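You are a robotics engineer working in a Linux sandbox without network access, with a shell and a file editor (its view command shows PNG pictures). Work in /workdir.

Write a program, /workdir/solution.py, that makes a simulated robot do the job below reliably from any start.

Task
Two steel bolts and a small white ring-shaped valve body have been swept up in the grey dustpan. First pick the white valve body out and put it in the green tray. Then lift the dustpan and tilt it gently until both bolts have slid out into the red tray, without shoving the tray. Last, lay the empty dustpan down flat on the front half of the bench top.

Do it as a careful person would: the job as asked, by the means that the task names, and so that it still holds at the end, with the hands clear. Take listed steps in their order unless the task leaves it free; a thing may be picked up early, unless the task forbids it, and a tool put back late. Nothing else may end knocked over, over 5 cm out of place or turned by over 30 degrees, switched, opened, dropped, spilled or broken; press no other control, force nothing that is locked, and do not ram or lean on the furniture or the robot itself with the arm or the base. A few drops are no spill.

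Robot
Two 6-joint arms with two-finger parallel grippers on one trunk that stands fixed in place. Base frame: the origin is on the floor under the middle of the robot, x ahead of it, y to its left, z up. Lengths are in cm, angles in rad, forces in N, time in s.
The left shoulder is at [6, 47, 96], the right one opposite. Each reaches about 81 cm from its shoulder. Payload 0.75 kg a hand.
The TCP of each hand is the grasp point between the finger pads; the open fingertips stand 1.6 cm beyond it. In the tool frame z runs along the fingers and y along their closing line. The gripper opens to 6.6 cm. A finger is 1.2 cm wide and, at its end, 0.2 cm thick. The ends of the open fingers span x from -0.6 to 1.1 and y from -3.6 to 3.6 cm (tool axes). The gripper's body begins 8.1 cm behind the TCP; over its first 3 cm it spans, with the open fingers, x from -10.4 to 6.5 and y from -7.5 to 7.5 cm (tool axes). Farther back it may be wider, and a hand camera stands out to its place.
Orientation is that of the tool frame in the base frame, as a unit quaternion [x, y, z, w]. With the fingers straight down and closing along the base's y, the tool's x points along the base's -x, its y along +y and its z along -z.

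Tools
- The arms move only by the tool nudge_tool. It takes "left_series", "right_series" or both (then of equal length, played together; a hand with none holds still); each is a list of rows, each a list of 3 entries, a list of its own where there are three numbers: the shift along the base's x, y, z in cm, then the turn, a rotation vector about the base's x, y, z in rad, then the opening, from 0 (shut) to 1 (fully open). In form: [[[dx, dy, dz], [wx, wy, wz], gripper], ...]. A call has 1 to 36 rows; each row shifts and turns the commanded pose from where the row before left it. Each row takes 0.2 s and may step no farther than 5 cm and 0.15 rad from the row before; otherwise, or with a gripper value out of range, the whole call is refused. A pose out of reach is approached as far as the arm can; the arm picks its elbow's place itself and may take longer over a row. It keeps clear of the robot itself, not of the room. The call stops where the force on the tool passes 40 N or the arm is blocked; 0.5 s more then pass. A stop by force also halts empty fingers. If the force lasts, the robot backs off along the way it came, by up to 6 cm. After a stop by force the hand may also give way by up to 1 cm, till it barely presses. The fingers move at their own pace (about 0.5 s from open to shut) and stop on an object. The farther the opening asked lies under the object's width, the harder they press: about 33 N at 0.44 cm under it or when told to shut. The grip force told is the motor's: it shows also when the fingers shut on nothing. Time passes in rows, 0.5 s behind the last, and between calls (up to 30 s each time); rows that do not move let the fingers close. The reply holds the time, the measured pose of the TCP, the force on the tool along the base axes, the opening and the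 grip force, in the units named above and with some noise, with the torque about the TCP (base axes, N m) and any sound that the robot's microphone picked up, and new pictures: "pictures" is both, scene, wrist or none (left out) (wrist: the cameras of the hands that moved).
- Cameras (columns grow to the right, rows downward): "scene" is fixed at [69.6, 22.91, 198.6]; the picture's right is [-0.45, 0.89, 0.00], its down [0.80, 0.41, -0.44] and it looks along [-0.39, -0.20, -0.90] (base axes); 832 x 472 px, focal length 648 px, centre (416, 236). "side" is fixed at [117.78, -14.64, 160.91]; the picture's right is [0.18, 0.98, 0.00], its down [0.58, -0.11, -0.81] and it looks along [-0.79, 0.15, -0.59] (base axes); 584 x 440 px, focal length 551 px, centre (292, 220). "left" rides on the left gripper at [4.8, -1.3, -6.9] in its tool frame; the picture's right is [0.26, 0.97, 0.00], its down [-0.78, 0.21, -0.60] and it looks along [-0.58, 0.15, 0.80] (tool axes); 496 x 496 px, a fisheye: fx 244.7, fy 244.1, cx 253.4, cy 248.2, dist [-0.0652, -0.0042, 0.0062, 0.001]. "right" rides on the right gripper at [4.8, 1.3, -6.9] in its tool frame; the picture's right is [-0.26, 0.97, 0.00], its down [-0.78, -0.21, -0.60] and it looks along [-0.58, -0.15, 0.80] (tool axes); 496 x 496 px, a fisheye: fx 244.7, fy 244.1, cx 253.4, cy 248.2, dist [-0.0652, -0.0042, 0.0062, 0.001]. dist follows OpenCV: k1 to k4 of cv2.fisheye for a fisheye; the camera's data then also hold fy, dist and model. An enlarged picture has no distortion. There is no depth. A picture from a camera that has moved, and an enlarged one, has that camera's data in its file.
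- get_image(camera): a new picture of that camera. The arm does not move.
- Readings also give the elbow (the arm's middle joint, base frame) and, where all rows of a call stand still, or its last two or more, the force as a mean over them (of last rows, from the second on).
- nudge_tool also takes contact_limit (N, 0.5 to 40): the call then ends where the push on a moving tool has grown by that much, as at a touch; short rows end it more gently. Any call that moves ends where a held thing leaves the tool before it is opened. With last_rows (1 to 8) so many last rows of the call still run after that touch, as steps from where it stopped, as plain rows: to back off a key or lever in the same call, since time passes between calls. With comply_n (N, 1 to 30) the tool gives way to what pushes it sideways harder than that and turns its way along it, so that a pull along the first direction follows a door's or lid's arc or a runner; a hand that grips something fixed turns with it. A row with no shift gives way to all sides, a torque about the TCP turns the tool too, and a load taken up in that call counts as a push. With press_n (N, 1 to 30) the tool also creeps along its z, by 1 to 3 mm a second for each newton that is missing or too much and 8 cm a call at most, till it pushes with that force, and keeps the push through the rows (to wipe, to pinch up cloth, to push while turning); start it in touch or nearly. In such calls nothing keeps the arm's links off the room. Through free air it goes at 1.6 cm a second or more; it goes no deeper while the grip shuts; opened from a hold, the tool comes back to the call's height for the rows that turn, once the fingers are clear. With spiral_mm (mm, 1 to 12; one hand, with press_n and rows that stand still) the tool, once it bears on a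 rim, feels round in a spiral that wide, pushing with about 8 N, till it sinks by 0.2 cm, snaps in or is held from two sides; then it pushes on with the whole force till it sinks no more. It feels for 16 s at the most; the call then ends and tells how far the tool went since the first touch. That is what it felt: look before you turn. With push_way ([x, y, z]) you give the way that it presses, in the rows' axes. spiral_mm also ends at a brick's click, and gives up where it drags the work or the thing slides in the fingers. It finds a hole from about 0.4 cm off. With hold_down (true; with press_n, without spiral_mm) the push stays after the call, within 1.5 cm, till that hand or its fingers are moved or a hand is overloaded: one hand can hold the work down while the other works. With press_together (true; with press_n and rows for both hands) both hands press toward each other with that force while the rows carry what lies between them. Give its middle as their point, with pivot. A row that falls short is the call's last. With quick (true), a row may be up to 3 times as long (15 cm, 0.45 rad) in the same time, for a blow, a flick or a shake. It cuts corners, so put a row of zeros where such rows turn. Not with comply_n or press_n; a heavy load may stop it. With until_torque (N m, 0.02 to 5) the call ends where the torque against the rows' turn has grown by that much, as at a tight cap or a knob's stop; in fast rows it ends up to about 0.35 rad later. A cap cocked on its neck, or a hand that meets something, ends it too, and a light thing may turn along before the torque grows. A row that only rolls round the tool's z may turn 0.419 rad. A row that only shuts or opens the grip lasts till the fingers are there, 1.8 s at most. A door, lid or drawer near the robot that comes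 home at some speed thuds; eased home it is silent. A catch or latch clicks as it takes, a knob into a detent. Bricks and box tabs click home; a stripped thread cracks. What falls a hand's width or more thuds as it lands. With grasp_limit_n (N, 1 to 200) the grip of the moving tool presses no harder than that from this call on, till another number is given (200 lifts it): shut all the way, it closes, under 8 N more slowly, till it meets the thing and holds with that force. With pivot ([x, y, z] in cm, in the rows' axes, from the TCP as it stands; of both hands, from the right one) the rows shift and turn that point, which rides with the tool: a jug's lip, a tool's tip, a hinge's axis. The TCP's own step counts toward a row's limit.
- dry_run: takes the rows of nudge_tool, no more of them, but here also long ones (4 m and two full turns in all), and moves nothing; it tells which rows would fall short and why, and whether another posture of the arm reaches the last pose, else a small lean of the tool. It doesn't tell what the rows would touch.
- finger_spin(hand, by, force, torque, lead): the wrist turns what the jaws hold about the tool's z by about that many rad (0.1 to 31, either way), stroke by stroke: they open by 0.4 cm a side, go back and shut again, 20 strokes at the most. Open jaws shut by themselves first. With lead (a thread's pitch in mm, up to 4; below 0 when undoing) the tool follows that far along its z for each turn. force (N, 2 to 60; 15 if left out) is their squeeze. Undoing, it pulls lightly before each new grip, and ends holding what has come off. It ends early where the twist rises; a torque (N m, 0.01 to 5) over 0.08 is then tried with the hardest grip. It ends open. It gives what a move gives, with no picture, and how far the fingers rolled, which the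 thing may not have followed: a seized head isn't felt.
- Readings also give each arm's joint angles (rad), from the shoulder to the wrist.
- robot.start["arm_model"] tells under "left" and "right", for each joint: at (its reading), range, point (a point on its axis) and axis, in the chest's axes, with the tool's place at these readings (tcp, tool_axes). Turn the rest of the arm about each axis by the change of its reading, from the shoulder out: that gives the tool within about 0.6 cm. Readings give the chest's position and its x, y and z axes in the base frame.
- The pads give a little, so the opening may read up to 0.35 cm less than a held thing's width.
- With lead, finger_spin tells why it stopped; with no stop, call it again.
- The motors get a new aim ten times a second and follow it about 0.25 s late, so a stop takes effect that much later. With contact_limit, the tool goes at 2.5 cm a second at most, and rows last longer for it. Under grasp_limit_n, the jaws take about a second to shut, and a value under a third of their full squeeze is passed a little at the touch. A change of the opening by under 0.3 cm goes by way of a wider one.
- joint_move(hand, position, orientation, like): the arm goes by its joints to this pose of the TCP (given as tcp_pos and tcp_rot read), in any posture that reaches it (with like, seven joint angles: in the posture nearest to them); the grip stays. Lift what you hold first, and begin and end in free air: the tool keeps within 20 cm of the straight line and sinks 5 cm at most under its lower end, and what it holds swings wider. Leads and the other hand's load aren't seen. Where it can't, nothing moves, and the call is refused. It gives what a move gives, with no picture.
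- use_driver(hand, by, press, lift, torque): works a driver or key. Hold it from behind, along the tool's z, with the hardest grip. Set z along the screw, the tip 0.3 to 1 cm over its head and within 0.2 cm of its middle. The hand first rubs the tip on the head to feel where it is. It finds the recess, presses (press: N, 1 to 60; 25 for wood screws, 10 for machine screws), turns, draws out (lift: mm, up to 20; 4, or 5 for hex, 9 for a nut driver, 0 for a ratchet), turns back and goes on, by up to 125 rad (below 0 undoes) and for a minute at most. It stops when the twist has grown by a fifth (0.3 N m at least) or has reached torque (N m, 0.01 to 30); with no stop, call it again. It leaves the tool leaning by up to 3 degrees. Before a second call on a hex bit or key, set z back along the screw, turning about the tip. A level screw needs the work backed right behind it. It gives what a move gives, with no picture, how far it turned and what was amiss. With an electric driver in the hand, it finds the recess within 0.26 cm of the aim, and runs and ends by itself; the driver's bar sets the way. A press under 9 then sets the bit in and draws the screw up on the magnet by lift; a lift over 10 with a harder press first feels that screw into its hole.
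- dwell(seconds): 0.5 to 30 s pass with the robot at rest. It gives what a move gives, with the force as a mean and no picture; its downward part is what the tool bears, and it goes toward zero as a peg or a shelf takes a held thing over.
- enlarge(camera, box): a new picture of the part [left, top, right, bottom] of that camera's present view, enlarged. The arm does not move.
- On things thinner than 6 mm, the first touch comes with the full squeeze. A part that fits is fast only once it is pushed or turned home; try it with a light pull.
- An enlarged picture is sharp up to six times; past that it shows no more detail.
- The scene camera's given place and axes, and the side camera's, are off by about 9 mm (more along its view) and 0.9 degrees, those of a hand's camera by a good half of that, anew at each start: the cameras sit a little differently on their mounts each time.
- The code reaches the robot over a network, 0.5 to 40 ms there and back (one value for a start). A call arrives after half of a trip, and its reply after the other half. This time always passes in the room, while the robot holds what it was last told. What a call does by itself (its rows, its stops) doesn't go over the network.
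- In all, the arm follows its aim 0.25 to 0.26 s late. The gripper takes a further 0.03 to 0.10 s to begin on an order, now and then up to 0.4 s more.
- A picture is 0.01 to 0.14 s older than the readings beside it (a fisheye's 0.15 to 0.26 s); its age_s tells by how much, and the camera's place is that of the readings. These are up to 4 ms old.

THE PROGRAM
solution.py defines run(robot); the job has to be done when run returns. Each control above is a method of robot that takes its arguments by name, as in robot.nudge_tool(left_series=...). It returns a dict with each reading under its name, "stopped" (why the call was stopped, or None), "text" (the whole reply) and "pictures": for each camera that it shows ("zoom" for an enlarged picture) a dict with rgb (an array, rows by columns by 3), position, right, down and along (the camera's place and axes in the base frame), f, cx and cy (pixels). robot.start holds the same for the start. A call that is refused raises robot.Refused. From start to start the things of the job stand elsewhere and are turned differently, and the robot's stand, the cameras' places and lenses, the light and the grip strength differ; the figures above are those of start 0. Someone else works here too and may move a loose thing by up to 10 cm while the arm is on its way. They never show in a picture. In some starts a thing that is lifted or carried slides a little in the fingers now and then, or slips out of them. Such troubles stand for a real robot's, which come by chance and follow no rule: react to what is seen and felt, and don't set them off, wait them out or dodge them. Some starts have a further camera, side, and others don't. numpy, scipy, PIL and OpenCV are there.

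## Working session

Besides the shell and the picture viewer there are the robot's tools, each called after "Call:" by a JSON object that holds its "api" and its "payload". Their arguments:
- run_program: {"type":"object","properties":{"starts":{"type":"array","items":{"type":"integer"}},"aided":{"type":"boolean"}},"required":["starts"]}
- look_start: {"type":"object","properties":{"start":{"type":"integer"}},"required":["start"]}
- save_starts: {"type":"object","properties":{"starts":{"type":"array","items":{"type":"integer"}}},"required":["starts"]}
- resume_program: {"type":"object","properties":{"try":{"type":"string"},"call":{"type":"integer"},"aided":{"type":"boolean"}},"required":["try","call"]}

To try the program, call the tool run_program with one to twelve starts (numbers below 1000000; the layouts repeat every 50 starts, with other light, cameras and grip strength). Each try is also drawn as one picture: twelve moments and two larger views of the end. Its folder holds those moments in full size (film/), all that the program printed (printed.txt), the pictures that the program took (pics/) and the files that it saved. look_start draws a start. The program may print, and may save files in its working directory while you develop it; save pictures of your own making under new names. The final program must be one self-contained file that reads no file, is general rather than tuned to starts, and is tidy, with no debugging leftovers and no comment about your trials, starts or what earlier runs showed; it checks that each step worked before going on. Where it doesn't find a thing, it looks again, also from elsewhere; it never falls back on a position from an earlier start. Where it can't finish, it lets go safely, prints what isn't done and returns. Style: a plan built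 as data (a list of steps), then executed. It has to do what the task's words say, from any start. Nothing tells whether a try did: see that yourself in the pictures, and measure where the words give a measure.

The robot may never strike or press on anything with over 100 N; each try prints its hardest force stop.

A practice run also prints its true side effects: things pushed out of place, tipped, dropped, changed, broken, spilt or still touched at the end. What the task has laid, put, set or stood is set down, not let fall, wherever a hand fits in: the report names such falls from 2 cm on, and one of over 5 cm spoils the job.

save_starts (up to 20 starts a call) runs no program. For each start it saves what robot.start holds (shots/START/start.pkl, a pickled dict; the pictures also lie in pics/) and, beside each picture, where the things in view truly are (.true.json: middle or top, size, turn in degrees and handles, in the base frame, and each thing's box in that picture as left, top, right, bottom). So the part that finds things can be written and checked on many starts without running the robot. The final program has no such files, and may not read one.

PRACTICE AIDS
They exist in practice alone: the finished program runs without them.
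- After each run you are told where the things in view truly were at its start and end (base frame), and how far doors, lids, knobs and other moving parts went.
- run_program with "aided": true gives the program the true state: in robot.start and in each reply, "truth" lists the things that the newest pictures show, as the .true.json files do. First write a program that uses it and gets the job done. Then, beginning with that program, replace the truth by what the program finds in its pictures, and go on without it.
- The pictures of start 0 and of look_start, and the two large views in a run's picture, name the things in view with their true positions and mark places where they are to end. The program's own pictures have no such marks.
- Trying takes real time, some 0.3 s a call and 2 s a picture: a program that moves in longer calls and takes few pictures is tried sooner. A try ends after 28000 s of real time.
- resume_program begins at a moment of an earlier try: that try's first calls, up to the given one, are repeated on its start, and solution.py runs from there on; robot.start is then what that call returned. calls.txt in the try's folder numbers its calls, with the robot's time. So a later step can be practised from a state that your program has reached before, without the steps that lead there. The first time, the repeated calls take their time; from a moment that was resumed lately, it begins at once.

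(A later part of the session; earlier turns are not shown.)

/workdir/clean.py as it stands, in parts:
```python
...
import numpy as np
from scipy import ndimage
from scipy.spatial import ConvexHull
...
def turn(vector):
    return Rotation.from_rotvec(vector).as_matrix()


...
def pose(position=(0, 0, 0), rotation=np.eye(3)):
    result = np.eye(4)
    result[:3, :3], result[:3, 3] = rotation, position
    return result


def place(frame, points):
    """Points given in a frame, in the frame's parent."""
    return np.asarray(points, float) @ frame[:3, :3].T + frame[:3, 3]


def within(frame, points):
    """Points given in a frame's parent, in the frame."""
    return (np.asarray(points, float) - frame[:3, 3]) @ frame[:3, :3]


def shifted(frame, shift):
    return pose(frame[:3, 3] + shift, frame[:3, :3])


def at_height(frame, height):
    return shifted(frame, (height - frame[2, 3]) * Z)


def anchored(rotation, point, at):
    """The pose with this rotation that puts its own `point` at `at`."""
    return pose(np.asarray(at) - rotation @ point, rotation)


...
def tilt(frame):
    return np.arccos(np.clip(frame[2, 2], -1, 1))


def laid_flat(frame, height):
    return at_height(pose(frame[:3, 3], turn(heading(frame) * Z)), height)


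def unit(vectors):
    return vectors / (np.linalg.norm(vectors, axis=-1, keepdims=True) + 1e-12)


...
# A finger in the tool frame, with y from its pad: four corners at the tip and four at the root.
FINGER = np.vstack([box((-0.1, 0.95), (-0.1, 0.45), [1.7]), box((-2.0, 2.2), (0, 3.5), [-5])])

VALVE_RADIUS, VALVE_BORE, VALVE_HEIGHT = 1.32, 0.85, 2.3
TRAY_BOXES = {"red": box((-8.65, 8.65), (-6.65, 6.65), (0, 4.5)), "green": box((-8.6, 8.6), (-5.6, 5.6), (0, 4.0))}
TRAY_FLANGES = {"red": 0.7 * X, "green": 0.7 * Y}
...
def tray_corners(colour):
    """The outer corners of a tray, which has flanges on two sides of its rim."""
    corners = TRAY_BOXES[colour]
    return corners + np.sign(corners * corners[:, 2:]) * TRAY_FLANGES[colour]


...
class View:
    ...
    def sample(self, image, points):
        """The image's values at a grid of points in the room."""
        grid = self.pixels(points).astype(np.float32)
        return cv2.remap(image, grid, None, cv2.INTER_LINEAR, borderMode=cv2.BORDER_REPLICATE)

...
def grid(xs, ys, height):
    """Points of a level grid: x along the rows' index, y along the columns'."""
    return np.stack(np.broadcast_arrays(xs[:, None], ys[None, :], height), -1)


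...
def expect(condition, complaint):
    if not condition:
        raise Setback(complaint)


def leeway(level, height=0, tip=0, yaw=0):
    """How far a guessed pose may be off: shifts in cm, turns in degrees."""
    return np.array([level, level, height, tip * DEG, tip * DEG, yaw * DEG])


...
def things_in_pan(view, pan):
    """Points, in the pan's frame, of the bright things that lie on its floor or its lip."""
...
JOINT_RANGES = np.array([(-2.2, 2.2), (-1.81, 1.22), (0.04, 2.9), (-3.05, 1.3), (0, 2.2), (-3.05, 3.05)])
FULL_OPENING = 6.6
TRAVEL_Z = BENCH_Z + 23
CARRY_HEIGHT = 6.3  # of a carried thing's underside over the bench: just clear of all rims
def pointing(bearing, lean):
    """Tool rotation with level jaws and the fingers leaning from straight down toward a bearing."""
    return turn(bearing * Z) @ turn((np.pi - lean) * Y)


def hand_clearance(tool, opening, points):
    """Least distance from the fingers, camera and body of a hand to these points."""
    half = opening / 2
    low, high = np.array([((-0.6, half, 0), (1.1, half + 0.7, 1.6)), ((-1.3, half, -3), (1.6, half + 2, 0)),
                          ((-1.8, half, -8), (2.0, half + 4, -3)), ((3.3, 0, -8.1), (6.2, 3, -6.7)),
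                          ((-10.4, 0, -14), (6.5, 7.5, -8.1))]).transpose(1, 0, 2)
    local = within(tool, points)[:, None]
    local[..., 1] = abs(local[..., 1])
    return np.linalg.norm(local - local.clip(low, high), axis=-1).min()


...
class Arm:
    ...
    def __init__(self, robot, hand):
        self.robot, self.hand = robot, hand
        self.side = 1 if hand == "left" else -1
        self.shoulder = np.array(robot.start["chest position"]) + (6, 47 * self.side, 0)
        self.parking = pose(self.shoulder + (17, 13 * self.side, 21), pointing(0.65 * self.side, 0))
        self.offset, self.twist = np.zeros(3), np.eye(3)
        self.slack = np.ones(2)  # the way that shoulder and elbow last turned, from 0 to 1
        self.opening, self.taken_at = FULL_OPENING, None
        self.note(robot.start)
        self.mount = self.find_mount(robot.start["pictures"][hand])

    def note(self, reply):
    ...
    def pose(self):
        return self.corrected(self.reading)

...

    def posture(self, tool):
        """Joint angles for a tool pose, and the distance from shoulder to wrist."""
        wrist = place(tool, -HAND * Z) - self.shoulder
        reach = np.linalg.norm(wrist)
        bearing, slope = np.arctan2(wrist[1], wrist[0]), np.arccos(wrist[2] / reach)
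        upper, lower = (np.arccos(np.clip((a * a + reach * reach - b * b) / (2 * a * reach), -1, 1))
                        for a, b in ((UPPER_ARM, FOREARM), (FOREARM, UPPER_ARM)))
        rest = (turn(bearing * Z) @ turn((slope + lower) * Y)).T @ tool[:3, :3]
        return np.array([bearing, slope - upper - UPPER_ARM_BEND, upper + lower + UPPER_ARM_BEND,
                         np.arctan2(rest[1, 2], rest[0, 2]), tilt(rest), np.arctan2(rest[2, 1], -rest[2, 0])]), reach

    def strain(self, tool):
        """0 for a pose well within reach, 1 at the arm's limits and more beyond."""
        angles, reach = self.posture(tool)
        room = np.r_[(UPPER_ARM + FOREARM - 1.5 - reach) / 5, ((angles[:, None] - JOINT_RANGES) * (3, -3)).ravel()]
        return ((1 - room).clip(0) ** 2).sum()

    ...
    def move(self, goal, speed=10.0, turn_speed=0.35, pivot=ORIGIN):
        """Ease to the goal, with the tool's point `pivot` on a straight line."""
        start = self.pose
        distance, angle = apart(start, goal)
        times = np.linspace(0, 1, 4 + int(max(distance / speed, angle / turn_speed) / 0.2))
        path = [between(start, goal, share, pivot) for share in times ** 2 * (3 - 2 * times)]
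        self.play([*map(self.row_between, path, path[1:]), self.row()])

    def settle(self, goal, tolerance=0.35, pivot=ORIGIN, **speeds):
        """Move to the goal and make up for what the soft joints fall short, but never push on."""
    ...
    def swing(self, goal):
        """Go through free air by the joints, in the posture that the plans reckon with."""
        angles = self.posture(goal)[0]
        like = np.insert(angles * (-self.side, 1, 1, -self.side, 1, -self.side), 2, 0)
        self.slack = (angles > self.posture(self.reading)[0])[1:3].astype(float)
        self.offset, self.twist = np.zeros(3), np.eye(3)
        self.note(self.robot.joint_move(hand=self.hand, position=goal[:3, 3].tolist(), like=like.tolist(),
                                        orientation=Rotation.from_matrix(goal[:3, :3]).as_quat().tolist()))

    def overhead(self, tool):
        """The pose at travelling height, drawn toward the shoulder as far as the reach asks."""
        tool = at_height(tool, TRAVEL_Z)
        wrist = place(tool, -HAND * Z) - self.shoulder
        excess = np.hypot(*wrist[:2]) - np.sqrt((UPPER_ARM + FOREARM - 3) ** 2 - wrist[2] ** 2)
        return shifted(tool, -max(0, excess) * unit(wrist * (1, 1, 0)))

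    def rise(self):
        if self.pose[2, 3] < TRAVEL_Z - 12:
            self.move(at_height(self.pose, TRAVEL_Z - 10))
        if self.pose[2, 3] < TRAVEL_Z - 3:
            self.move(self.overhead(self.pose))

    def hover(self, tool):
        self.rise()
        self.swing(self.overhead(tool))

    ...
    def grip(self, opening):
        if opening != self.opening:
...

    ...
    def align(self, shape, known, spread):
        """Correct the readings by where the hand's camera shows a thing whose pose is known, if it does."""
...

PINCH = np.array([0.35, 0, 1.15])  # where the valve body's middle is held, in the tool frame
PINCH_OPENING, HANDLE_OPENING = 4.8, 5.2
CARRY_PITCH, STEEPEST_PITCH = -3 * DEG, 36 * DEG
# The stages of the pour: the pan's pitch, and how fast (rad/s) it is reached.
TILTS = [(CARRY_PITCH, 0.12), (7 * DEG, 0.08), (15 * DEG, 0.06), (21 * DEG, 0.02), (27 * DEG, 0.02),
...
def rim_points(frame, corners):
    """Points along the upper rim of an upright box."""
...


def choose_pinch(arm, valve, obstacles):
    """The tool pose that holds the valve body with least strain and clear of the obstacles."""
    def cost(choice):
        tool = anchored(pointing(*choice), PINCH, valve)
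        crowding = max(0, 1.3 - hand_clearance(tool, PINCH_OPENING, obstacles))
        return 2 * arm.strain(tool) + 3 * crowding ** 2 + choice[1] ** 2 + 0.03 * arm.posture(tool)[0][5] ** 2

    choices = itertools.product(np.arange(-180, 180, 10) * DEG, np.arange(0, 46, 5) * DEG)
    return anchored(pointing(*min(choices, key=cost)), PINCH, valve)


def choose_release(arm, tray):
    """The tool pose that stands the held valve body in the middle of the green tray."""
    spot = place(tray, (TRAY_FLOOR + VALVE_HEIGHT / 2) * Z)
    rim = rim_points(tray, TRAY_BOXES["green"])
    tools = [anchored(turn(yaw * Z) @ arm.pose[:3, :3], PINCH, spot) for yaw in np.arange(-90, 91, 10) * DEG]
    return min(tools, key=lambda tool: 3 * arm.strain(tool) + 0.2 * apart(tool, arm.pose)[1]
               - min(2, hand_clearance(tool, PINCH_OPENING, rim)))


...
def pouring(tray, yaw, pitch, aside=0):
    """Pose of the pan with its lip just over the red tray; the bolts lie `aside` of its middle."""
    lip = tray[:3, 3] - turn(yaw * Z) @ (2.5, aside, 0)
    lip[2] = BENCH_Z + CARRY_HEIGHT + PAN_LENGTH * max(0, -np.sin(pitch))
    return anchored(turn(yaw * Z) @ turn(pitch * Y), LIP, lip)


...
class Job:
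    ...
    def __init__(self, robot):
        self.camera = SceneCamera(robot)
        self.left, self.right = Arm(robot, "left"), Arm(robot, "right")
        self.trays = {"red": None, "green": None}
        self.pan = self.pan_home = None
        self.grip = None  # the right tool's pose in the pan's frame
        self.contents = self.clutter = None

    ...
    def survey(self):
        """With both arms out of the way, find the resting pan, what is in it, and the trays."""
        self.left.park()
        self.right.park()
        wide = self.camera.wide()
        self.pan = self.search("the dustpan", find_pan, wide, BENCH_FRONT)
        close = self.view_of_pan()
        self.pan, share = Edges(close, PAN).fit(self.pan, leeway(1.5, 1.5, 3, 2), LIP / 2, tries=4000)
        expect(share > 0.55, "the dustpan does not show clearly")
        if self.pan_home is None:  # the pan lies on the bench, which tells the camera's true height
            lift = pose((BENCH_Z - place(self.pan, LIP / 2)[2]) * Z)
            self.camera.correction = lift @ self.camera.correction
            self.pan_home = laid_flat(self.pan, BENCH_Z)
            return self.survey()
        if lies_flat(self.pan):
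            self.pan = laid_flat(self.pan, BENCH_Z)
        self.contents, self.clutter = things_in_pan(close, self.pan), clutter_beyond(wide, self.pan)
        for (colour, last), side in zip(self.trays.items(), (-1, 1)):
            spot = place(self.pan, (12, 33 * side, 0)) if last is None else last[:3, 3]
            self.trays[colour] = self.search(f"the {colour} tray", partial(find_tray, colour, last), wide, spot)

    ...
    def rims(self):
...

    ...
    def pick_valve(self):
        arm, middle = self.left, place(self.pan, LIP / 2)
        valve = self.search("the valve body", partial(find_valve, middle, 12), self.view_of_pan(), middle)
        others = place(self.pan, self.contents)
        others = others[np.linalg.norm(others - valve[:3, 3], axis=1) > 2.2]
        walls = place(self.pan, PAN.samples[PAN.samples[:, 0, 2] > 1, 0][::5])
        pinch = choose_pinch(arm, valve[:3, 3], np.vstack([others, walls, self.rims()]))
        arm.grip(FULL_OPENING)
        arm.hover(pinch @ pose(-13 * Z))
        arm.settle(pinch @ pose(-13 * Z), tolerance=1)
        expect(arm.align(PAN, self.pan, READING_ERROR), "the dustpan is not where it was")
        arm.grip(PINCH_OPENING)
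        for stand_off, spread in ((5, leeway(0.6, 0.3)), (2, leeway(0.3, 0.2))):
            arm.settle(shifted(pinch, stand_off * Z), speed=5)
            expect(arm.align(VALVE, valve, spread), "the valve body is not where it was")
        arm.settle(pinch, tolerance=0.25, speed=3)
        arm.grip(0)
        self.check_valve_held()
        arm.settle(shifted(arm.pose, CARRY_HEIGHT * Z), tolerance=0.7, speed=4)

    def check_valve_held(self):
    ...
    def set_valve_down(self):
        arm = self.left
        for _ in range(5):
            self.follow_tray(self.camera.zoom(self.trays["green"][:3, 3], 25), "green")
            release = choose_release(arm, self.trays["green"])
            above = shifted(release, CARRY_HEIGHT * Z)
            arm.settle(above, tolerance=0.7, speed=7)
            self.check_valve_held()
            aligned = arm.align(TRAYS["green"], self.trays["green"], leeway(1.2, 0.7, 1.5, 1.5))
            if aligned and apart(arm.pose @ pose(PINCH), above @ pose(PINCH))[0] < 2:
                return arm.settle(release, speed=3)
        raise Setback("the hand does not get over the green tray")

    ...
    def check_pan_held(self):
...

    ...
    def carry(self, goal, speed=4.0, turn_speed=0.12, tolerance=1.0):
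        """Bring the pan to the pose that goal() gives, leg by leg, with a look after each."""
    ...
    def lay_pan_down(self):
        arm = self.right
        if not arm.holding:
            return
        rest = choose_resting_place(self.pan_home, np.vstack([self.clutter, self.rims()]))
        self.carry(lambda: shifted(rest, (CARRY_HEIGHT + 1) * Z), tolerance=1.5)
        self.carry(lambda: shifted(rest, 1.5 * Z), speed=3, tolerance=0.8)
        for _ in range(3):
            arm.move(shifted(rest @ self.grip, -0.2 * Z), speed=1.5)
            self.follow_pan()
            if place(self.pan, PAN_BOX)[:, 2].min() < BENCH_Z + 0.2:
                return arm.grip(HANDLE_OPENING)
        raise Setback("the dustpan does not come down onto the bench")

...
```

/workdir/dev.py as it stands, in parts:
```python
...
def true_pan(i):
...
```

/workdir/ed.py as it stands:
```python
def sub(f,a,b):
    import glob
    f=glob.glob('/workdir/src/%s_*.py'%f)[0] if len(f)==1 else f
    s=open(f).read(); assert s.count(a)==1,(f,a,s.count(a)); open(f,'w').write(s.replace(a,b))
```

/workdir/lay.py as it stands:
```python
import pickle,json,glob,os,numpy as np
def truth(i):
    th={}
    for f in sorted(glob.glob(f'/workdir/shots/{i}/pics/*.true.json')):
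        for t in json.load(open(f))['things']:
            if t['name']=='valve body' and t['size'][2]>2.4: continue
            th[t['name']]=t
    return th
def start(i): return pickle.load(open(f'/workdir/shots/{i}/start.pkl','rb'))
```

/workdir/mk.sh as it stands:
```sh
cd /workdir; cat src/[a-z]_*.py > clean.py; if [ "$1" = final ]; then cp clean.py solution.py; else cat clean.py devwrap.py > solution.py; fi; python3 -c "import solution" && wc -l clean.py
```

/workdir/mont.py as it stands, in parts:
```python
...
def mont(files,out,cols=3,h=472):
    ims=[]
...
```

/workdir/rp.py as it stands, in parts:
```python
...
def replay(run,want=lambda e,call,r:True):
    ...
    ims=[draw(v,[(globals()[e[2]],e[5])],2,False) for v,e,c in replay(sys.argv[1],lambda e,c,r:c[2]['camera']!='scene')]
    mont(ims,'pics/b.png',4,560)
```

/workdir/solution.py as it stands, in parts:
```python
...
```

```bash
cd /workdir && cat > e1.py <<'E'
from ed import sub
# reach in the frame of the readings
sub('e','''FULL_OPENING = 6.6
''','''EASY_REACH = 57.5  # from shoulder to wrist; a straighter arm moves in jerks
FULL_OPENING = 6.6
''')
sub('e','''    """Least distance from the fingers, camera and body of a hand to these points."""
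    half = opening / 2
    low, high = np.array([((-0.6, half, 0), (1.1, half + 0.7, 1.6)), ((-1.3, half, -3), (1.6, half + 2, 0)),
                          ((-1.8, half, -8), (2.0, half + 4, -3)), ((3.3, 0, -8.1), (6.2, 3, -6.7)),
                          ((-10.4, 0, -14), (6.5, 7.5, -8.1))]).transpose(1, 0, 2)
    local = within(tool, points)[:, None]
    local[..., 1] = abs(local[..., 1])
    return np.linalg.norm(local - local.clip(low, high), axis=-1).min()
''','''    """Least distance from the fingers, camera and body of a hand to these points; below 0 inside them."""
    local = within(tool, points)
    local[:, 1] = abs(local[:, 1])
    return min((spots @ faces[:, :3].T + faces[:, 3]).max(1).min()
               for faces, spots in zip(HAND_PARTS, (local - opening / 2 * Y, local, local)))
''')
sub('b','''(0, 3.5), [-5])])
''','''(0, 3.5), [-5])])
HAND_CAMERA, HAND_BODY = box((3.3, 6.2), (-3, 3), (-8.1, -6.7)), box((-10.4, 6.5), (-7.5, 7.5), (-14, -8.1))
HAND_PARTS = [ConvexHull(corners).equations for corners in (FINGER, HAND_CAMERA, HAND_BODY)]
''')
sub('e','''        """Joint angles for a tool pose, and the distance from shoulder to wrist."""
        wrist = place(tool, -HAND * Z) - self.shoulder
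''','''        """Joint angles for a tool pose, and the distance from shoulder to wrist."""
        wrist = self.wrist(tool)
''')
sub('e','''.T @ tool[:3, :3]
''','''.T @ self.twist.T @ tool[:3, :3]
''')
sub('e','''    def posture(self, tool):
''','''    def wrist(self, tool):
        """The way from the shoulder to the wrist, as the arm would read it with the tool in this pose."""
        return tool[:3, 3] - self.offset - HAND * self.twist.T @ tool[:3, 2] - self.shoulder

    def reachable(self, tool):
        """The pose, drawn toward the shoulder at the same height as far as an easy reach asks."""
        wrist = self.wrist(tool)
        excess = np.hypot(*wrist[:2]) - np.sqrt(EASY_REACH ** 2 - wrist[2] ** 2)
        return shifted(tool, -max(0, excess) * unit(wrist * (1, 1, 0)))

    def above(self, tool, height):
        return self.reachable(shifted(tool, height * Z))

    def posture(self, tool):
''')
sub('e','''        angles = self.posture(goal)[0]
        like = np.insert(angles * (-self.side, 1, 1, -self.side, 1, -self.side), 2, 0)
        self.slack = (angles > self.posture(self.reading)[0])[1:3].astype(float)
        self.offset, self.twist = np.zeros(3), np.eye(3)
''','''        self.offset, self.twist = np.zeros(3), np.eye(3)
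        goal = self.reachable(goal)
        angles = self.posture(goal)[0]
        like = np.insert(angles * (-self.side, 1, 1, -self.side, 1, -self.side), 2, 0)
        self.slack = (angles > self.posture(self.pose)[0])[1:3].astype(float)
''')
sub('e','''    def overhead(self, tool):
        """The pose at travelling height, drawn toward the shoulder as far as the reach asks."""
        tool = at_height(tool, TRAVEL_Z)
        wrist = place(tool, -HAND * Z) - self.shoulder
        excess = np.hypot(*wrist[:2]) - np.sqrt((UPPER_ARM + FOREARM - 3) ** 2 - wrist[2] ** 2)
        return shifted(tool, -max(0, excess) * unit(wrist * (1, 1, 0)))

''','')
sub('e','''        if self.pose[2, 3] < TRAVEL_Z - 12:
            self.move(at_height(self.pose, TRAVEL_Z - 10))
        if self.pose[2, 3] < TRAVEL_Z - 3:
            self.move(self.overhead(self.pose))
''','''        for height in (TRAVEL_Z - 12, TRAVEL_Z):
            if self.pose[2, 3] < height - 3:
                self.move(self.reachable(at_height(self.pose, height)))
''')
sub('e','self.swing(self.overhead(tool))','self.swing(at_height(tool, TRAVEL_Z))')
sub('f','''    """The tool pose that holds the valve body with least strain and clear of the obstacles."""
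    def cost(choice):
        tool = anchored(pointing(*choice), PINCH, valve)
        crowding = max(0, 1.3 - hand_clearance(tool, PINCH_OPENING, obstacles))
        return 2 * arm.strain(tool) + 3 * crowding ** 2 + choice[1] ** 2 + 0.03 * arm.posture(tool)[0][5] ** 2

    choices = itertools.product(np.arange(-180, 180, 10) * DEG, np.arange(0, 46, 5) * DEG)
    return anchored(pointing(*min(choices, key=cost)), PINCH, valve)


def choose_release(arm, tray):
    """The tool pose that stands the held valve body in the middle of the green tray."""
''','''    """The tool pose that holds the valve body within easy reach and clear of the obstacles."""
    outward = np.arctan2(*(valve - arm.shoulder)[1::-1])

    def pinch(choice):
        roll, lean = choice
        return anchored(pointing(outward + roll, lean), PINCH, valve + min(0.5, 1.6 * lean ** 2) * Z)

    def cost(choice):
        tool = pinch(choice)
        crowding = max(0, 1.4 - hand_clearance(tool, PINCH_OPENING, obstacles))
        stretch = max(0, arm.posture(tool)[1] - EASY_REACH)
        return 2 * arm.strain(tool) + 3 * stretch ** 2 + 3 * crowding ** 2 + np.square(choice) @ (0.03, 1)

    return pinch(optimize.brute(cost, [(-1.7, 1.7), (0, 0.9)]))


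def choose_release(arm, held, tray):
    """The tool pose that stands the valve body, which is at the tool's point `held`, in the green tray."""
''')
sub('f','arm.pose[:3, :3], PINCH, spot)','arm.pose[:3, :3], held, spot)')
sub('f','''# where the valve body's middle is held, in the tool frame''','''# the point of the tool that holds the valve body''')
sub('a','from scipy import ndimage','from scipy import ndimage, optimize')
sub('f','''    """Pose of the pan with its lip just over the red tray; the bolts lie `aside` of its middle."""
    lip = tray[:3, 3] - turn(yaw * Z) @ (2.5, aside, 0)
    lip[2] = BENCH_Z + CARRY_HEIGHT + PAN_LENGTH * max(0, -np.sin(pitch))
''','''    """Pose of the pan with its lip just over the red tray; the bolts will fall `aside` of its middle."""
    lip = tray[:3, 3] - turn(yaw * Z) @ (3.2, aside, 0)
    lip[2] = BENCH_Z + np.interp(pitch, (CARRY_PITCH, 0, 15 * DEG), (CARRY_HEIGHT + 1.1, CARRY_HEIGHT, POUR_HEIGHT))
''')
sub('f','''# The stages of the pour''','''POUR_HEIGHT = 5.4  # of the lip over the bench
# The stages of the pour''')
sub('g','''        if self.pan_home is None:  # the pan lies on the bench, which tells the camera's true height
            lift = pose((BENCH_Z - place(self.pan, LIP / 2)[2]) * Z)
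            self.camera.correction = lift @ self.camera.correction
            self.pan_home = laid_flat(self.pan, BENCH_Z)
''','''        if self.pan_home is None:  # the pan lies on the bench, which tells the camera's true height and lean
            self.pan_home = laid_flat(self.pan, BENCH_Z)
            self.camera.correction = self.pan_home @ np.linalg.inv(self.pan)
''')
sub('g','''        pinch = choose_pinch(arm, valve[:3, 3], np.vstack([others, walls, self.rims()]))
        arm.grip(FULL_OPENING)
        arm.hover(pinch @ pose(-13 * Z))
        arm.settle(pinch @ pose(-13 * Z), tolerance=1)
        expect(arm.align(PAN, self.pan, READING_ERROR), "the dustpan is not where it was")
        arm.grip(PINCH_OPENING)
        for stand_off, spread in ((5, leeway(0.6, 0.3)), (2, leeway(0.3, 0.2))):
            arm.settle(shifted(pinch, stand_off * Z), speed=5)
''','''        obstacles = np.vstack([others, walls, self.rims()])
        lookout = arm.reachable(choose_pinch(arm, valve[:3, 3], obstacles) @ pose(-13 * Z))
        arm.grip(FULL_OPENING)
        arm.hover(lookout)
        arm.settle(lookout, tolerance=1)
        expect(arm.align(PAN, self.pan, READING_ERROR), "the dustpan is not where it was")
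        pinch = choose_pinch(arm, valve[:3, 3], obstacles)
        arm.grip(PINCH_OPENING)
        for stand_off, spread in ((5, leeway(0.6, 0.3)), (2, leeway(0.3, 0.2))):
            arm.settle(arm.above(pinch, stand_off), speed=5)
''')
sub('g','''        arm.settle(shifted(arm.pose, CARRY_HEIGHT * Z), tolerance=0.7, speed=4)
''','''        self.held = within(arm.pose, valve[:3, 3]) * (1, 0, 1)
        arm.settle(arm.above(arm.pose, CARRY_HEIGHT), tolerance=0.7, speed=4)
''')
sub('g','''choose_release(arm, self.trays["green"])
            above = shifted(release, CARRY_HEIGHT * Z)
''','''choose_release(arm, self.held, self.trays["green"])
            above = arm.above(release, CARRY_HEIGHT)
''')
sub('g','''        self.contents = self.clutter''','''        self.held = None  # the valve body's middle in the left tool's frame
        self.contents = self.clutter''')
sub('g','BENCH_Z + 0.2:','BENCH_Z + 0.5:')
E
python3 e1.py; cat t3.py
```

```text
from dev import *
class R: pass
for i in (19,22,30):
    r=R(); r.start=start(i); t=truth(i); v=View(r.start['pictures']['scene'])
    arm=Arm(r,'right'); la=Arm(r,'left'); pan=true_pan(i)
    trays={c:pose((*t[n]['centre'][:2],88),turn(t[n]['yaw']*DEG*Z)@turn((np.pi/2 if t[n]['size'][1]>t[n]['size'][0] else 0)*Z)) for c,n in (('red','scrap tray'),('green','passed tray'))}
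    g=choose_handle_grip(arm,pan,trays); c,yaw=choose_pouring_yaw(arm,pan,g,trays)
    a=shifted(pan,6.3*Z)@g; b=pouring(trays['red'],yaw,CARRY_PITCH)@g
    path=[between(a,b,s) for s in np.linspace(0,1,9)]+[pouring(trays['red'],yaw,p*DEG)@g for p in (10,20,27)]
    first=pan@shifted(g,HANDLE_APPROACH[0])
    rel=(np.degrees(yaw-heading(trays['red']))+90)%180-90
    f=[find_pan(v) is not None]+[find_tray(c,None,v) is not None for c in trays]+[arm.mount is not None,la.mount is not None]
    print(i,'skew %.0f yaw %.0f rel %.0f'%(np.arcsin(g[1,2])/DEG,yaw/DEG,rel),'strain %.1f %.1f %.1f'%(max(map(arm.strain,path)),arm.strain(first),arm.strain(arm.overhead(first))),'' if all(f) else f,end=' | ' if i%3<2 else '\n')
```

```bash
cd /workdir && cat > t6.py <<'E'
from rp import *
ims=[]
for run in sorted(glob.glob('runs/01[56]_*')):
    off=[]
    for v,e,c in replay(run,lambda e,c,r:e[2]=='PAN' and c[1]=='enlarge'):
        p=things_in_pan(v,e[5])
        if 80<len(p)<230 and len(off)<10:
            ys,n=np.unique(p[:,1],return_counts=True)
            off.append(np.average(ys,weights=n**4.)-(p[:,1].min()+p[:,1].max())/2)
            if len(off) in(1,9):
                g=grid(np.arange(6,11,.05),np.arange(-7,7,.05),1.0); im=v.sample(v.rgb,place(e[5],g))[:,:,::-1].astype(np.uint8).copy()
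                for q in p: cv2.circle(im,(int((q[1]+7)*20),int((q[0]-6)*20)),0,(0,0,255))
                ims.append(im)
    print(run[5:],np.round(off,1))
mont(ims,'pics/b.png',6,100)
E
python3 t6.py
```

```text
015_start18 [0.9 1.  1.  1.  1.8 1.1 1.2 1.1 1.1 1.1]
015_start19 [1.5 1.8 2.  1.8 1.5 1.1 1.  5.3 0.4 0.7]
015_start2 [0.7 1.3 1.3 1.3 0.7 0.6 0.4 0.9 0.7]
015_start21 [1.4 1.4 1.5 1.4 0.4 1.2 0.7 0.7 1.2 1.1]
015_start22 [1.4 1.5 1.4 1.4 1.1 1.2 5.5 5.4 0.8 5.3]
015_start37 [0.9 1.  0.8 0.8 1.3 1.1 1.5 1.3 0.8 1.3]
016_start12 [0.8 0.8 0.6 1.  1.6 0.9 0.7 0.5 1.2]
016_start13 []
016_start14 [-1.7 -0.6 -1.5 -1.  -0.7 -1.  -0.1  1.1  1.1  0.9]
016_start16 [1.  0.9 1.  1.  1.  0.4 0.6 1.  0.8 1. ]
016_start18 [0.9 1.  1.  1.  1.2 1.7 1.7 0.7 0.3]
016_start20 [1.4 2.1 1.9 1.8 1.1 5.6 1.8 1.  1.3]
016_start24 [1.  1.5 1.  1.1 0.8 2.9 0.8 0.1 0.4]
016_start3 [1.3 1.3 1.2 1.2 1.2 1.6 1.9 1.6 1.6 1.1]
016_start5 [ 0.9  1.2  0.7  0.7  1.3  1.5  2.2  3.6  3.1 -0.2]
016_start9 [0.9 1.2 1.  1.  1.  1.5 0.7 1.2 1.2]
```

View /workdir/pics/b.png

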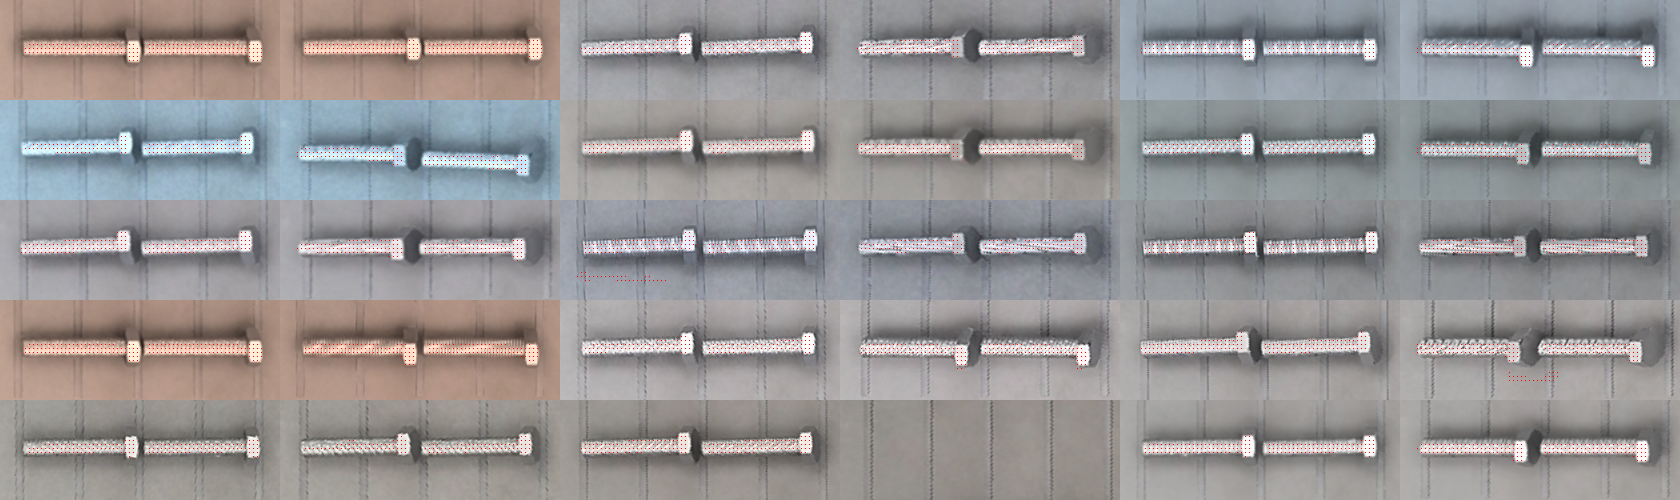

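```bash
cd /workdir && cat > e1.py <<'E'
from ed import sub
sub('d','''    labels, _ = ndimage.label(in_sight & (contrast > 0.28) & (light > np.median(light)))
''','''    shine = (light - np.median(light)) * (in_sight & (contrast > 0.28))
    labels, _ = ndimage.label(shine > 0.25 * shine.max())
''')
sub('f','''def pouring(tray''','''def falling_aside(bolts):
    """How far aside of the pan's middle the bolts will fall: they roll off the lip curving away from their heads."""
    across, widths = np.unique(bolts[:, 1], return_counts=True)
    middle = (across[0] + across[-1]) / 2
    return middle - 1.8 * np.clip(2 * (np.average(across, weights=widths ** 4.0) - middle), -1, 1)


def pouring(tray''')
sub('g','''        aside = 0
        for pitch, turn_speed in TILTS:
            self.check_pan_held()
            if len(self.contents):
                aside = (self.contents[:, 1].min() + self.contents[:, 1].max()) / 2
            elif pitch == STEEPEST_PITCH:
                break
            self.carry(lambda: pouring(self.trays["red"], yaw, pitch, aside), turn_speed=turn_speed)
''','''        sightings, aside = [], 0
        for pitch, turn_speed in TILTS:
            self.check_pan_held()
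            if len(self.contents):
                sightings.append(falling_aside(self.contents))
                aside = np.median(sightings[-3:])
            elif pitch == STEEPEST_PITCH:
                break
            self.carry(lambda: pouring(self.trays["red"], yaw, pitch, aside), turn_speed=turn_speed, tolerance=0.8)
''')
E
python3 e1.py; python3 t6.py; cat > t5.py <<'E'
from dev import *
class Rb: pass
r=Rb(); r.start=start(13); arm=Arm(r,'left')
for i in(4,13,30,22,15,3,9,14,16):
    pan=true_pan(i); t=truth(i)['passed tray']; valve=place(pan,(8.32,8,1.55))
    bolt=place(pan,grid(np.arange(7.8,8.9,.2),np.arange(4.9,5.95,.2),1.0).reshape(-1,3))
    walls=place(pan,PAN.samples[PAN.samples[:,0,2]>1,0][::5]); rim=rim_points(pose((*t['centre'][:2],88),turn(t['yaw']*DEG*Z)),tray_corners('green'))
    t0=time.time(); T=choose_pinch(arm,valve,np.vstack([bolt,walls,rim]))
    print(i,'bearing %.0f lean %.0f reach %.1f'%(np.arctan2(-T[0,1],T[1,1])/DEG,180-tilt(T)/DEG,arm.posture(T)[1]),np.round([hand_clearance(T,4.8,o) for o in(walls,bolt,rim)],2),within(T,valve),'%.1fs'%(time.time()-t0))
E
python3 t5.py
```

```text
015_start18 [1.8 1.7 1.1 1.3 1.7 0.3 1.1 1.2 0.9 0.9]
015_start19 [5.7 5.9 0.3 1.8 1.1 2.  1.8 1.3 1.  0.4]
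015_start2 [6.  6.1 1.6 1.9 1.5 1.5 1.2 1.2 0.  1. ]
015_start21 [5.7 6.  1.2 1.2 1.2 1.3 0.4 0.8 1.1 0.4]
015_start22 [6.  6.  1.6 1.6 1.7 1.7 1.5 1.4 0.4 0.8]
015_start37 [5.6 1.3 1.6 1.3 1.4 1.3 0.6 1.3 2.1 1.3]
016_start12 [ 0.3  0.8  0.5  0.5  0.6  1.   0.2 -0.4  1. ]
016_start13 [5.7 5.8 5.7 5.8 5.7 6.2]
016_start14 [5.6 5.7 1.3 1.5 1.3 1.2 2.7 0.9 0.4 1.2]
016_start16 [ 5.8  5.8  1.9  3.1  2.1  2.3  1.5  0.5  0.1 -0.4]
016_start18 [1.9 1.8 1.2 1.1 0.6 0.7 0.8 1.3 1.2]
016_start20 [5.8 5.8 0.5 0.8 0.8 0.8 1.1 1.7 1.4 0.6]
016_start24 [5.7 0.6 1.  0.5 0.5 0.9 0.2 0.5 0.  0.9]
016_start3 [ 5.6  5.8  1.   1.6  0.3  0.5 -1.1  0.9  2.6  2.2]
016_start5 [5.7 5.7 1.  2.4 1.  1.  0.7 0.2 0.6 1.6]
016_start9 [ 5.7  5.8  1.   0.8  0.1 -0.   1.6  1.6  0.9  0.5]
4 bearing -75 lean 32 reach 57.2 [0.94 1.33 1.63] [0.61 0.   1.57] 0.3s
13 bearing -77 lean 27 reach 55.8 [ 1.2   1.31 10.56] [ 0.51 -0.    1.47] 0.3s
30 bearing -75 lean 31 reach 57.0 [0.97 1.31 9.99] [0.6  0.   1.56] 0.3s
22 bearing -78 lean 26 reach 55.3 [1.25 1.32 2.61] [ 0.5  -0.    1.45] 0.3s
15 bearing -79 lean 21 reach 54.3 [1.48 1.39 4.33] [0.43 0.   1.35] 0.3s
3 bearing -79 lean 19 reach 54.3 [1.48 1.38 2.65] [ 0.41 -0.    1.32] 0.3s
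9 bearing -76 lean 9 reach 54.2 [1.61 1.39 3.94] [0.36 0.   1.19] 0.3s
14 bearing -75 lean 0 reach 53.1 [1.83 1.39 4.39] [0.35 0.   1.15] 0.3s
16 bearing -75 lean 0 reach 53.7 [1.83 1.39 5.4 ] [ 0.35 -0.    1.15] 0.3s
```

```bash
cd /workdir && cat > e1.py <<'E'
from ed import sub
sub('d','''shine > 0.25 * shine.max())''','''shine > 0.25 * np.median(np.r_[0, shine[shine > 0]]))''')
E
python3 e1.py; python3 t6.py | cut -c1-70; sh mk.sh
```

```text
015_start18 [1.  0.9 0.9 0.9 1.9 0.4 0.9 1.1 1.1 1. ]
015_start19 [1.  1.9 1.8 1.8 1.3 1.8 1.1 0.7 0.2 0. ]
015_start2 [0.8 0.7 1.  1.1 0.8 0.8 0.5 0.4 1.3]
015_start21 [1.4 1.3 1.6 1.4 0.3 1.1 1.  0.4 1.7 1.2]
015_start22 [1.2 1.7 1.7 1.6 1.3 1.2 0.9 0.9 0.4 1.1]
015_start37 [0.8 0.9 0.7 0.8 1.6 1.1 1.7 1.8 0.9 0.1]
016_start12 [ 0.8  1.   0.8  1.   1.5  1.1  0.6 -0.1  0.9]
016_start13 []
016_start14 [0.8 1.3 1.2 1.2 1.6 0.7 0.3 1.2 0.7 0.7]
016_start16 [0.9 0.7 0.9 0.8 1.3 0.7 0.2 1.1 0.4 0.7]
016_start18 [1.  0.9 0.9 0.9 1.2 0.9 1.3 0.6 0.6]
016_start20 [5.9 0.5 2.2 2.3 2.3 1.3 1.6 1.3 0.8 1.4]
016_start24 [ 1.   1.2  0.7  0.8  0.8  0.7  0.7 -0.   1. ]
016_start3 [0.9 0.9 0.8 0.7 0.9 1.7 1.6 1.3 2.  1.3]
016_start5 [1.2 1.6 1.4 1.5 1.3 0.9 0.8 2.  1.7 0.2]
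016_start9 [0.6 1.3 1.  1.  1.2 1.6 0.6 0.8 1. ]
1083 clean.py
```

Call:
{"api": "run_program", "payload": {"starts": [113,230,354,1003,2017,31022,500026,777]}}

```text
start 113: the program ran to its end; ended at 203 s after 93 calls; force stops 0; side effects: none; picture: runs/019_start113/film.png
truly, at the start (base frame, cm): valve body middle [52.7, 7.0, 89.5], turned -90.0 degrees; passed tray middle [45.3, 34.7, 90.0], turned 101.0 degrees; dustpan middle [48.9, -1.0, 91.2], turned 0.0 degrees; scrap tray middle [51.2, -45.5, 90.2], turned -69.0 degrees; bolt middle [52.7, 2.0, 89.2], turned -90.0 degrees; bolt middle [52.7, -4.0, 89.2], turned -90.0 degrees; bench top top [60.0, 15.0, 88.0], turned -90.0 degrees
truly, at the end (base frame, cm): valve body middle [45.1, 35.0, 89.4], turned -179.0 degrees; passed tray middle [45.3, 34.7, 90.0], turned 101.0 degrees; dustpan middle [48.9, -3.5, 91.2], turned 0.0 degrees; scrap tray middle [51.3, -45.7, 90.2], turned -70.0 degrees; bolt middle [56.2, -48.3, 88.9], turned 37.0 degrees; bolt middle [50.4, -48.2, 91.1], turned 156.0 degrees; bench top top [60.0, 15.0, 88.0], turned -90.0 degrees
truly, parts that move: kitchen scale tare button slides from 0 (shut) to 2 (open) mm: -0 at the start, -0 to -0 on the way, -0 at the end; seal test button slides from 0 (shut) to 4 (open) mm: -0 at the start, -0 to -0 on the way, -0 at the end; right press button slides from 0 (shut) to 4 (open) mm: -0 at the start, -0 to -0 on the way, -0 at the end

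start 230: the program ran to its end; ended at 194 s after 90 calls; force stops 0; side effects: none; picture: runs/019_start230/film.png
truly, at the start (base frame, cm): valve body middle [47.7, -3.0, 89.5], turned -90.0 degrees; passed tray middle [58.8, 27.3, 90.0], turned -8.0 degrees; dustpan middle [43.9, -11.0, 91.2], turned 0.0 degrees; scrap tray middle [49.2, -40.6, 90.2], turned 46.0 degrees; bolt middle [47.7, -8.0, 89.2], turned -90.0 degrees; bolt middle [47.7, -14.0, 89.2], turned -90.0 degrees; bench top top [55.0, 5.0, 88.0], turned -90.0 degrees
truly, at the end (base frame, cm): valve body middle [58.6, 27.6, 89.4], turned -110.0 degrees; passed tray middle [58.8, 27.3, 90.0], turned -8.0 degrees; dustpan middle [43.9, -13.5, 91.2], turned 0.0 degrees; scrap tray middle [49.3, -40.9, 90.2], turned 46.0 degrees; bolt middle [44.6, -39.7, 89.1], turned 104.0 degrees; bolt middle [50.6, -47.5, 88.8], turned -177.0 degrees; bench top top [55.0, 5.0, 88.0], turned -90.0 degrees
truly, parts that move: kitchen scale tare button slides from 0 (shut) to 2 (open) mm: -0 at the start, -0 to -0 on the way, -0 at the end; seal test button slides from 0 (shut) to 4 (open) mm: -0 at the start, -0 to -0 on the way, -0 at the end; pressure plate slides from 0 (shut) to 52 (open) mm: 0 at the start, 0 to 0 on the way, 0 at the end; sealing screw turns from 0 (shut) to 1980 (open) degrees: 0 at the start, 0 to 0 on the way, 0 at the end; press ram slides from 0 (shut) to 60 (open) mm: -0 at the start, -0 to -0 on the way, -0 at the end

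start 354: the program ran to its end; ended at 335 s after 162 calls; force stops 0; side effects: none; picture: runs/019_start354/film.png
truly, at the start (base frame, cm): valve body middle [52.7, 2.0, 89.5], turned -90.0 degrees; passed tray middle [50.3, 22.4, 90.0], turned 78.0 degrees; dustpan middle [48.9, -6.0, 91.2], turned 0.0 degrees; scrap tray middle [55.8, -31.5, 90.2], turned 54.0 degrees; bolt middle [52.7, -3.0, 89.2], turned -90.0 degrees; bolt middle [52.7, -9.0, 89.2], turned -90.0 degrees; bench top top [60.0, 10.0, 88.0], turned -90.0 degrees
truly, at the end (base frame, cm): valve body middle [50.3, 22.4, 89.4], turned -29.0 degrees; passed tray middle [50.3, 22.4, 90.0], turned 78.0 degrees; dustpan middle [48.9, -5.8, 91.6], turned 0.0 degrees; scrap tray middle [56.1, -31.8, 90.2], turned 54.0 degrees; bolt middle [59.4, -36.7, 88.9], turned -172.0 degrees; bolt middle [58.3, -38.2, 89.1], turned -173.0 degrees; bench top top [60.0, 10.0, 88.0], turned -90.0 degrees
truly, parts that move: kitchen scale tare button slides from 0 (shut) to 2 (open) mm: -0 at the start, -0 to -0 on the way, -0 at the end; seal test button slides from 0 (shut) to 4 (open) mm: -0 at the start, -0 to -0 on the way, -0 at the end; sealing screw turns from 0 (shut) to 1980 (open) degrees: 0 at the start, 0 to 0 on the way, 0 at the end; right press button slides from 0 (shut) to 4 (open) mm: -0 at the start, -0 to -0 on the way, -0 at the end; pressure plate slides from 0 (shut) to 52 (open) mm: 0 at the start, 0 to 0 on the way, 0 at the end

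start 1003: the program ran to its end; ended at 195 s after 87 calls; force stops 0; side effects: none; picture: runs/019_start1003/film.png
truly, at the start (base frame, cm): valve body middle [47.7, 7.0, 89.5], turned -90.0 degrees; passed tray middle [44.3, 25.9, 90.0], turned -15.0 degrees; dustpan middle [43.9, -1.0, 91.2], turned 0.0 degrees; scrap tray middle [40.4, -39.1, 90.2], turned -163.0 degrees; bolt middle [47.7, 2.0, 89.2], turned -90.0 degrees; bolt middle [47.7, -4.0, 89.2], turned -90.0 degrees; bench top top [55.0, 15.0, 88.0], turned -90.0 degrees
truly, at the end (base frame, cm): valve body middle [44.5, 26.0, 89.4], turned -111.0 degrees; passed tray middle [44.3, 25.9, 90.0], turned -15.0 degrees; dustpan middle [44.0, -3.3, 91.2], turned 0.0 degrees; scrap tray middle [40.5, -39.6, 90.2], turned -163.0 degrees; bolt middle [43.0, -45.3, 88.9], turned 168.0 degrees; bolt middle [39.2, -47.1, 89.2], turned -163.0 degrees; bench top top [55.0, 15.0, 88.0], turned -90.0 degrees
truly, parts that move: kitchen scale tare button slides from 0 (shut) to 2 (open) mm: -0 at the start, -0 to -0 on the way, -0 at the end; seal test button slides from 0 (shut) to 4 (open) mm: -0 at the start, -0 to -0 on the way, -0 at the end; pressure plate slides from 0 (shut) to 52 (open) mm: 0 at the start, 0 to 0 on the way, 0 at the end; sealing screw turns from 0 (shut) to 1980 (open) degrees: 0 at the start, 0 to 0 on the way, 0 at the end

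start 2017: the program ran to its end; ended at 193 s after 87 calls; force stops 0; side effects: none; picture: runs/019_start2017/film.png
truly, at the start (base frame, cm): valve body middle [52.7, 2.0, 89.5], turned -90.0 degrees; passed tray middle [52.8, 35.1, 90.0], turned 146.0 degrees; dustpan middle [48.9, -6.0, 91.2], turned 0.0 degrees; scrap tray middle [47.4, -42.7, 90.2], turned 116.0 degrees; bolt middle [52.7, -3.0, 89.2], turned -90.0 degrees; bolt middle [52.7, -9.0, 89.2], turned -90.0 degrees; bench top top [60.0, 10.0, 88.0], turned -90.0 degrees
truly, at the end (base frame, cm): valve body middle [52.5, 34.9, 89.4], turned -116.0 degrees; passed tray middle [52.8, 35.1, 90.0], turned 146.0 degrees; dustpan middle [48.9, -8.2, 91.2], turned 0.0 degrees; scrap tray middle [47.4, -42.8, 90.2], turned 116.0 degrees; bolt middle [50.9, -42.7, 88.9], turned -82.0 degrees; bolt middle [44.4, -49.1, 88.9], turned -161.0 degrees; bench top top [60.0, 10.0, 88.0], turned -90.0 degrees
truly, parts that move: kitchen scale tare button slides from 0 (shut) to 2 (open) mm: -0 at the start, -0 to -0 on the way, -0 at the end; seal test button slides from 0 (shut) to 4 (open) mm: -0 at the start, -0 to -0 on the way, -0 at the end; right press button slides from 0 (shut) to 4 (open) mm: -0 at the start, -0 to -0 on the way, -0 at the end; sealing screw turns from 0 (shut) to 1980 (open) degrees: 0 at the start, 0 to 0 on the way, 0 at the end; left press button slides from 0 (shut) to 4 (open) mm: -0 at the start, -0 to -0 on the way, -0 at the end; press ram slides from 0 (shut) to 60 (open) mm: -0 at the start, -0 to -0 on the way, -0 at the end

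start 31022: the program ran to its end; ended at 197 s after 90 calls; force stops 0; side effects: none; picture: runs/019_start31022/film.png
truly, at the start (base frame, cm): valve body middle [47.7, 2.0, 89.5], turned -90.0 degrees; passed tray middle [41.0, 18.6, 90.0], turned -161.0 degrees; dustpan middle [43.9, -6.0, 91.2], turned 0.0 degrees; scrap tray middle [46.5, -52.3, 90.2], turned 30.0 degrees; bolt middle [47.7, -3.0, 89.2], turned -90.0 degrees; bolt middle [47.7, -9.0, 89.2], turned -90.0 degrees; bench top top [55.0, 10.0, 88.0], turned -90.0 degrees
truly, at the end (base frame, cm): valve body middle [41.2, 18.4, 89.4], turned -65.0 degrees; passed tray middle [41.0, 18.6, 90.0], turned -161.0 degrees; dustpan middle [43.9, -8.2, 91.2], turned 0.0 degrees; scrap tray middle [46.6, -52.3, 90.2], turned 30.0 degrees; bolt middle [48.7, -51.2, 89.0], turned -155.0 degrees; bolt middle [47.3, -58.0, 88.9], turned -71.0 degrees; bench top top [55.0, 10.0, 88.0], turned -90.0 degrees
truly, parts that move: kitchen scale tare button slides from 0 (shut) to 2 (open) mm: -0 at the start, -0 to -0 on the way, -0 at the end; seal test button slides from 0 (shut) to 4 (open) mm: -0 at the start, -0 to -0 on the way, -0 at the end; sealing screw turns from 0 (shut) to 1980 (open) degrees: 0 at the start, 0 to 0 on the way, 0 at the end

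start 500026: the program ran to its end; ended at 338 s after 167 calls; force stops 0; side effects: none; picture: runs/019_start500026/film.png
truly, at the start (base frame, cm): valve body middle [47.7, 2.0, 89.5], turned -90.0 degrees; passed tray middle [43.4, 22.1, 90.0], turned -14.0 degrees; dustpan middle [43.9, -6.0, 91.2], turned 0.0 degrees; scrap tray middle [53.2, -33.7, 90.2], turned 68.0 degrees; bolt middle [47.7, -3.0, 89.2], turned -90.0 degrees; bolt middle [47.7, -9.0, 89.2], turned -90.0 degrees; bench top top [55.0, 10.0, 88.0], turned -90.0 degrees
truly, at the end (base frame, cm): valve body middle [43.6, 22.2, 89.4], turned -95.0 degrees; passed tray middle [43.4, 22.1, 90.0], turned -14.0 degrees; dustpan middle [43.7, -6.0, 91.6], turned -1.0 degrees; scrap tray middle [53.7, -34.1, 90.2], turned 65.0 degrees; bolt middle [59.4, -31.1, 88.8], turned 152.0 degrees; bolt middle [56.5, -36.4, 89.2], turned -178.0 degrees; bench top top [55.0, 10.0, 88.0], turned -90.0 degrees
truly, parts that move: kitchen scale tare button slides from 0 (shut) to 2 (open) mm: -0 at the start, -0 to -0 on the way, -0 at the end; seal test button slides from 0 (shut) to 4 (open) mm: -0 at the start, -0 to -0 on the way, -0 at the end

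start 777: the program ran to its end; ended at 198 s after 93 calls; force stops 0; side effects: none; picture: runs/019_start777/film.png
truly, at the start (base frame, cm): valve body middle [47.7, 2.0, 89.5], turned -90.0 degrees; passed tray middle [40.6, 19.6, 90.0], turned 2.0 degrees; dustpan middle [43.9, -6.0, 91.2], turned 0.0 degrees; scrap tray middle [48.4, -36.5, 90.2], turned 138.0 degrees; bolt middle [47.7, -3.0, 89.2], turned -90.0 degrees; bolt middle [47.7, -9.0, 89.2], turned -90.0 degrees; bench top top [55.0, 10.0, 88.0], turned -90.0 degrees
truly, at the end (base frame, cm): valve body middle [40.4, 19.4, 89.4], turned -99.0 degrees; passed tray middle [40.6, 19.6, 90.0], turned 2.0 degrees; dustpan middle [44.0, -8.3, 91.2], turned 0.0 degrees; scrap tray middle [48.0, -37.2, 90.2], turned 137.0 degrees; bolt middle [48.7, -40.4, 89.0], turned 152.0 degrees; bolt middle [47.0, -42.8, 89.1], turned 145.0 degrees; bench top top [55.0, 10.0, 88.0], turned -90.0 degrees
truly, parts that move: kitchen scale tare button slides from 0 (shut) to 2 (open) mm: -0 at the start, -0 to -0 on the way, -0 at the end; seal test button slides from 0 (shut) to 4 (open) mm: -0 at the start, -0 to -0 on the way, -0 at the end
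```

```bash
cd /workdir && python3 sm.py runs/019_*
```

```text
019_start1003 Lpan 0.79 valve 0.83 green 0.80 Rpan 0.66 zoom 0.90 missz -0.7/1.3 F23 tray [7.2, 7.2, 6.4] skew ['12'] ['cpu 61']
019_start113 Lpan 0.77 valve 0.98 green 0.86 Rpan 0.71 zoom 0.90 missz -5.3/1.4 F31 tray [7.8, 7.8, 5.3, 6.2] skew ['12'] ['cpu 65']
       #26 t54 nudge l [-3.73  0.78 12.14] -> [ 44.27  35.35 106.02] F [ -2.   0. -10.] w 4.83  ('left hand out of reach, approached as far as the arm can', 'row 5 (row 5: joi
019_start2017 Lpan 0.82 valve 0.93 green 0.88 Rpan 0.64 zoom 0.86 missz -0.9/1.2 F30 tray [7.7, 7.9, 6.7] skew ['12'] ['cpu 59']
019_start230 Lpan 0.84 valve 0.90 green 0.89 Rpan 0.76 zoom 0.85 missz -0.7/1.1 F33 tray [7.6, 7.6, 6.9] skew ['12'] ['cpu 62']
019_start31022 Lpan 0.87 valve 0.88 green 0.91 Rpan 0.73 zoom 0.89 missz -0.4/1.6 F26 tray [7.4, 7.5, 6.9] skew ['12'] ['cpu 63']
019_start354 Lpan 0.82 valve 0.94 green 0.92 Rpan 0.63 zoom 0.86 missz -0.6/1.4 F27 tray [7.6] skew ['12', '12', '12'] ['cpu 104']
     Could not lay the dustpan flat on the bench: the dustpan does not lie flat
     Could not lay the dustpan flat on the bench: the dustpan does not lie flat
     Could not lay the dustpan flat on the bench: the dustpan does not lie flat
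     Not done: lay the dustpan flat on the bench; confirm that the parts lie in their trays
019_start500026 Lpan 0.86 valve 0.98 green 0.83 Rpan 0.71 zoom 0.85 missz -0.8/1.0 F29 tray [6.2] skew ['12', '12', '12'] ['cpu 112']
     Could not lay the dustpan flat on the bench: the dustpan does not lie flat
     Could not lay the dustpan flat on the bench: the dustpan does not lie flat
     Could not lay the dustpan flat on the bench: the dustpan does not lie flat
     Not done: lay the dustpan flat on the bench; confirm that the parts lie in their trays
019_start777 Lpan 0.83 valve 0.89 green 0.87 Rpan 0.71 zoom 0.85 missz -0.5/1.4 F28 tray [7.0, 6.7, 7.8] skew ['12'] ['cpu 60']
```

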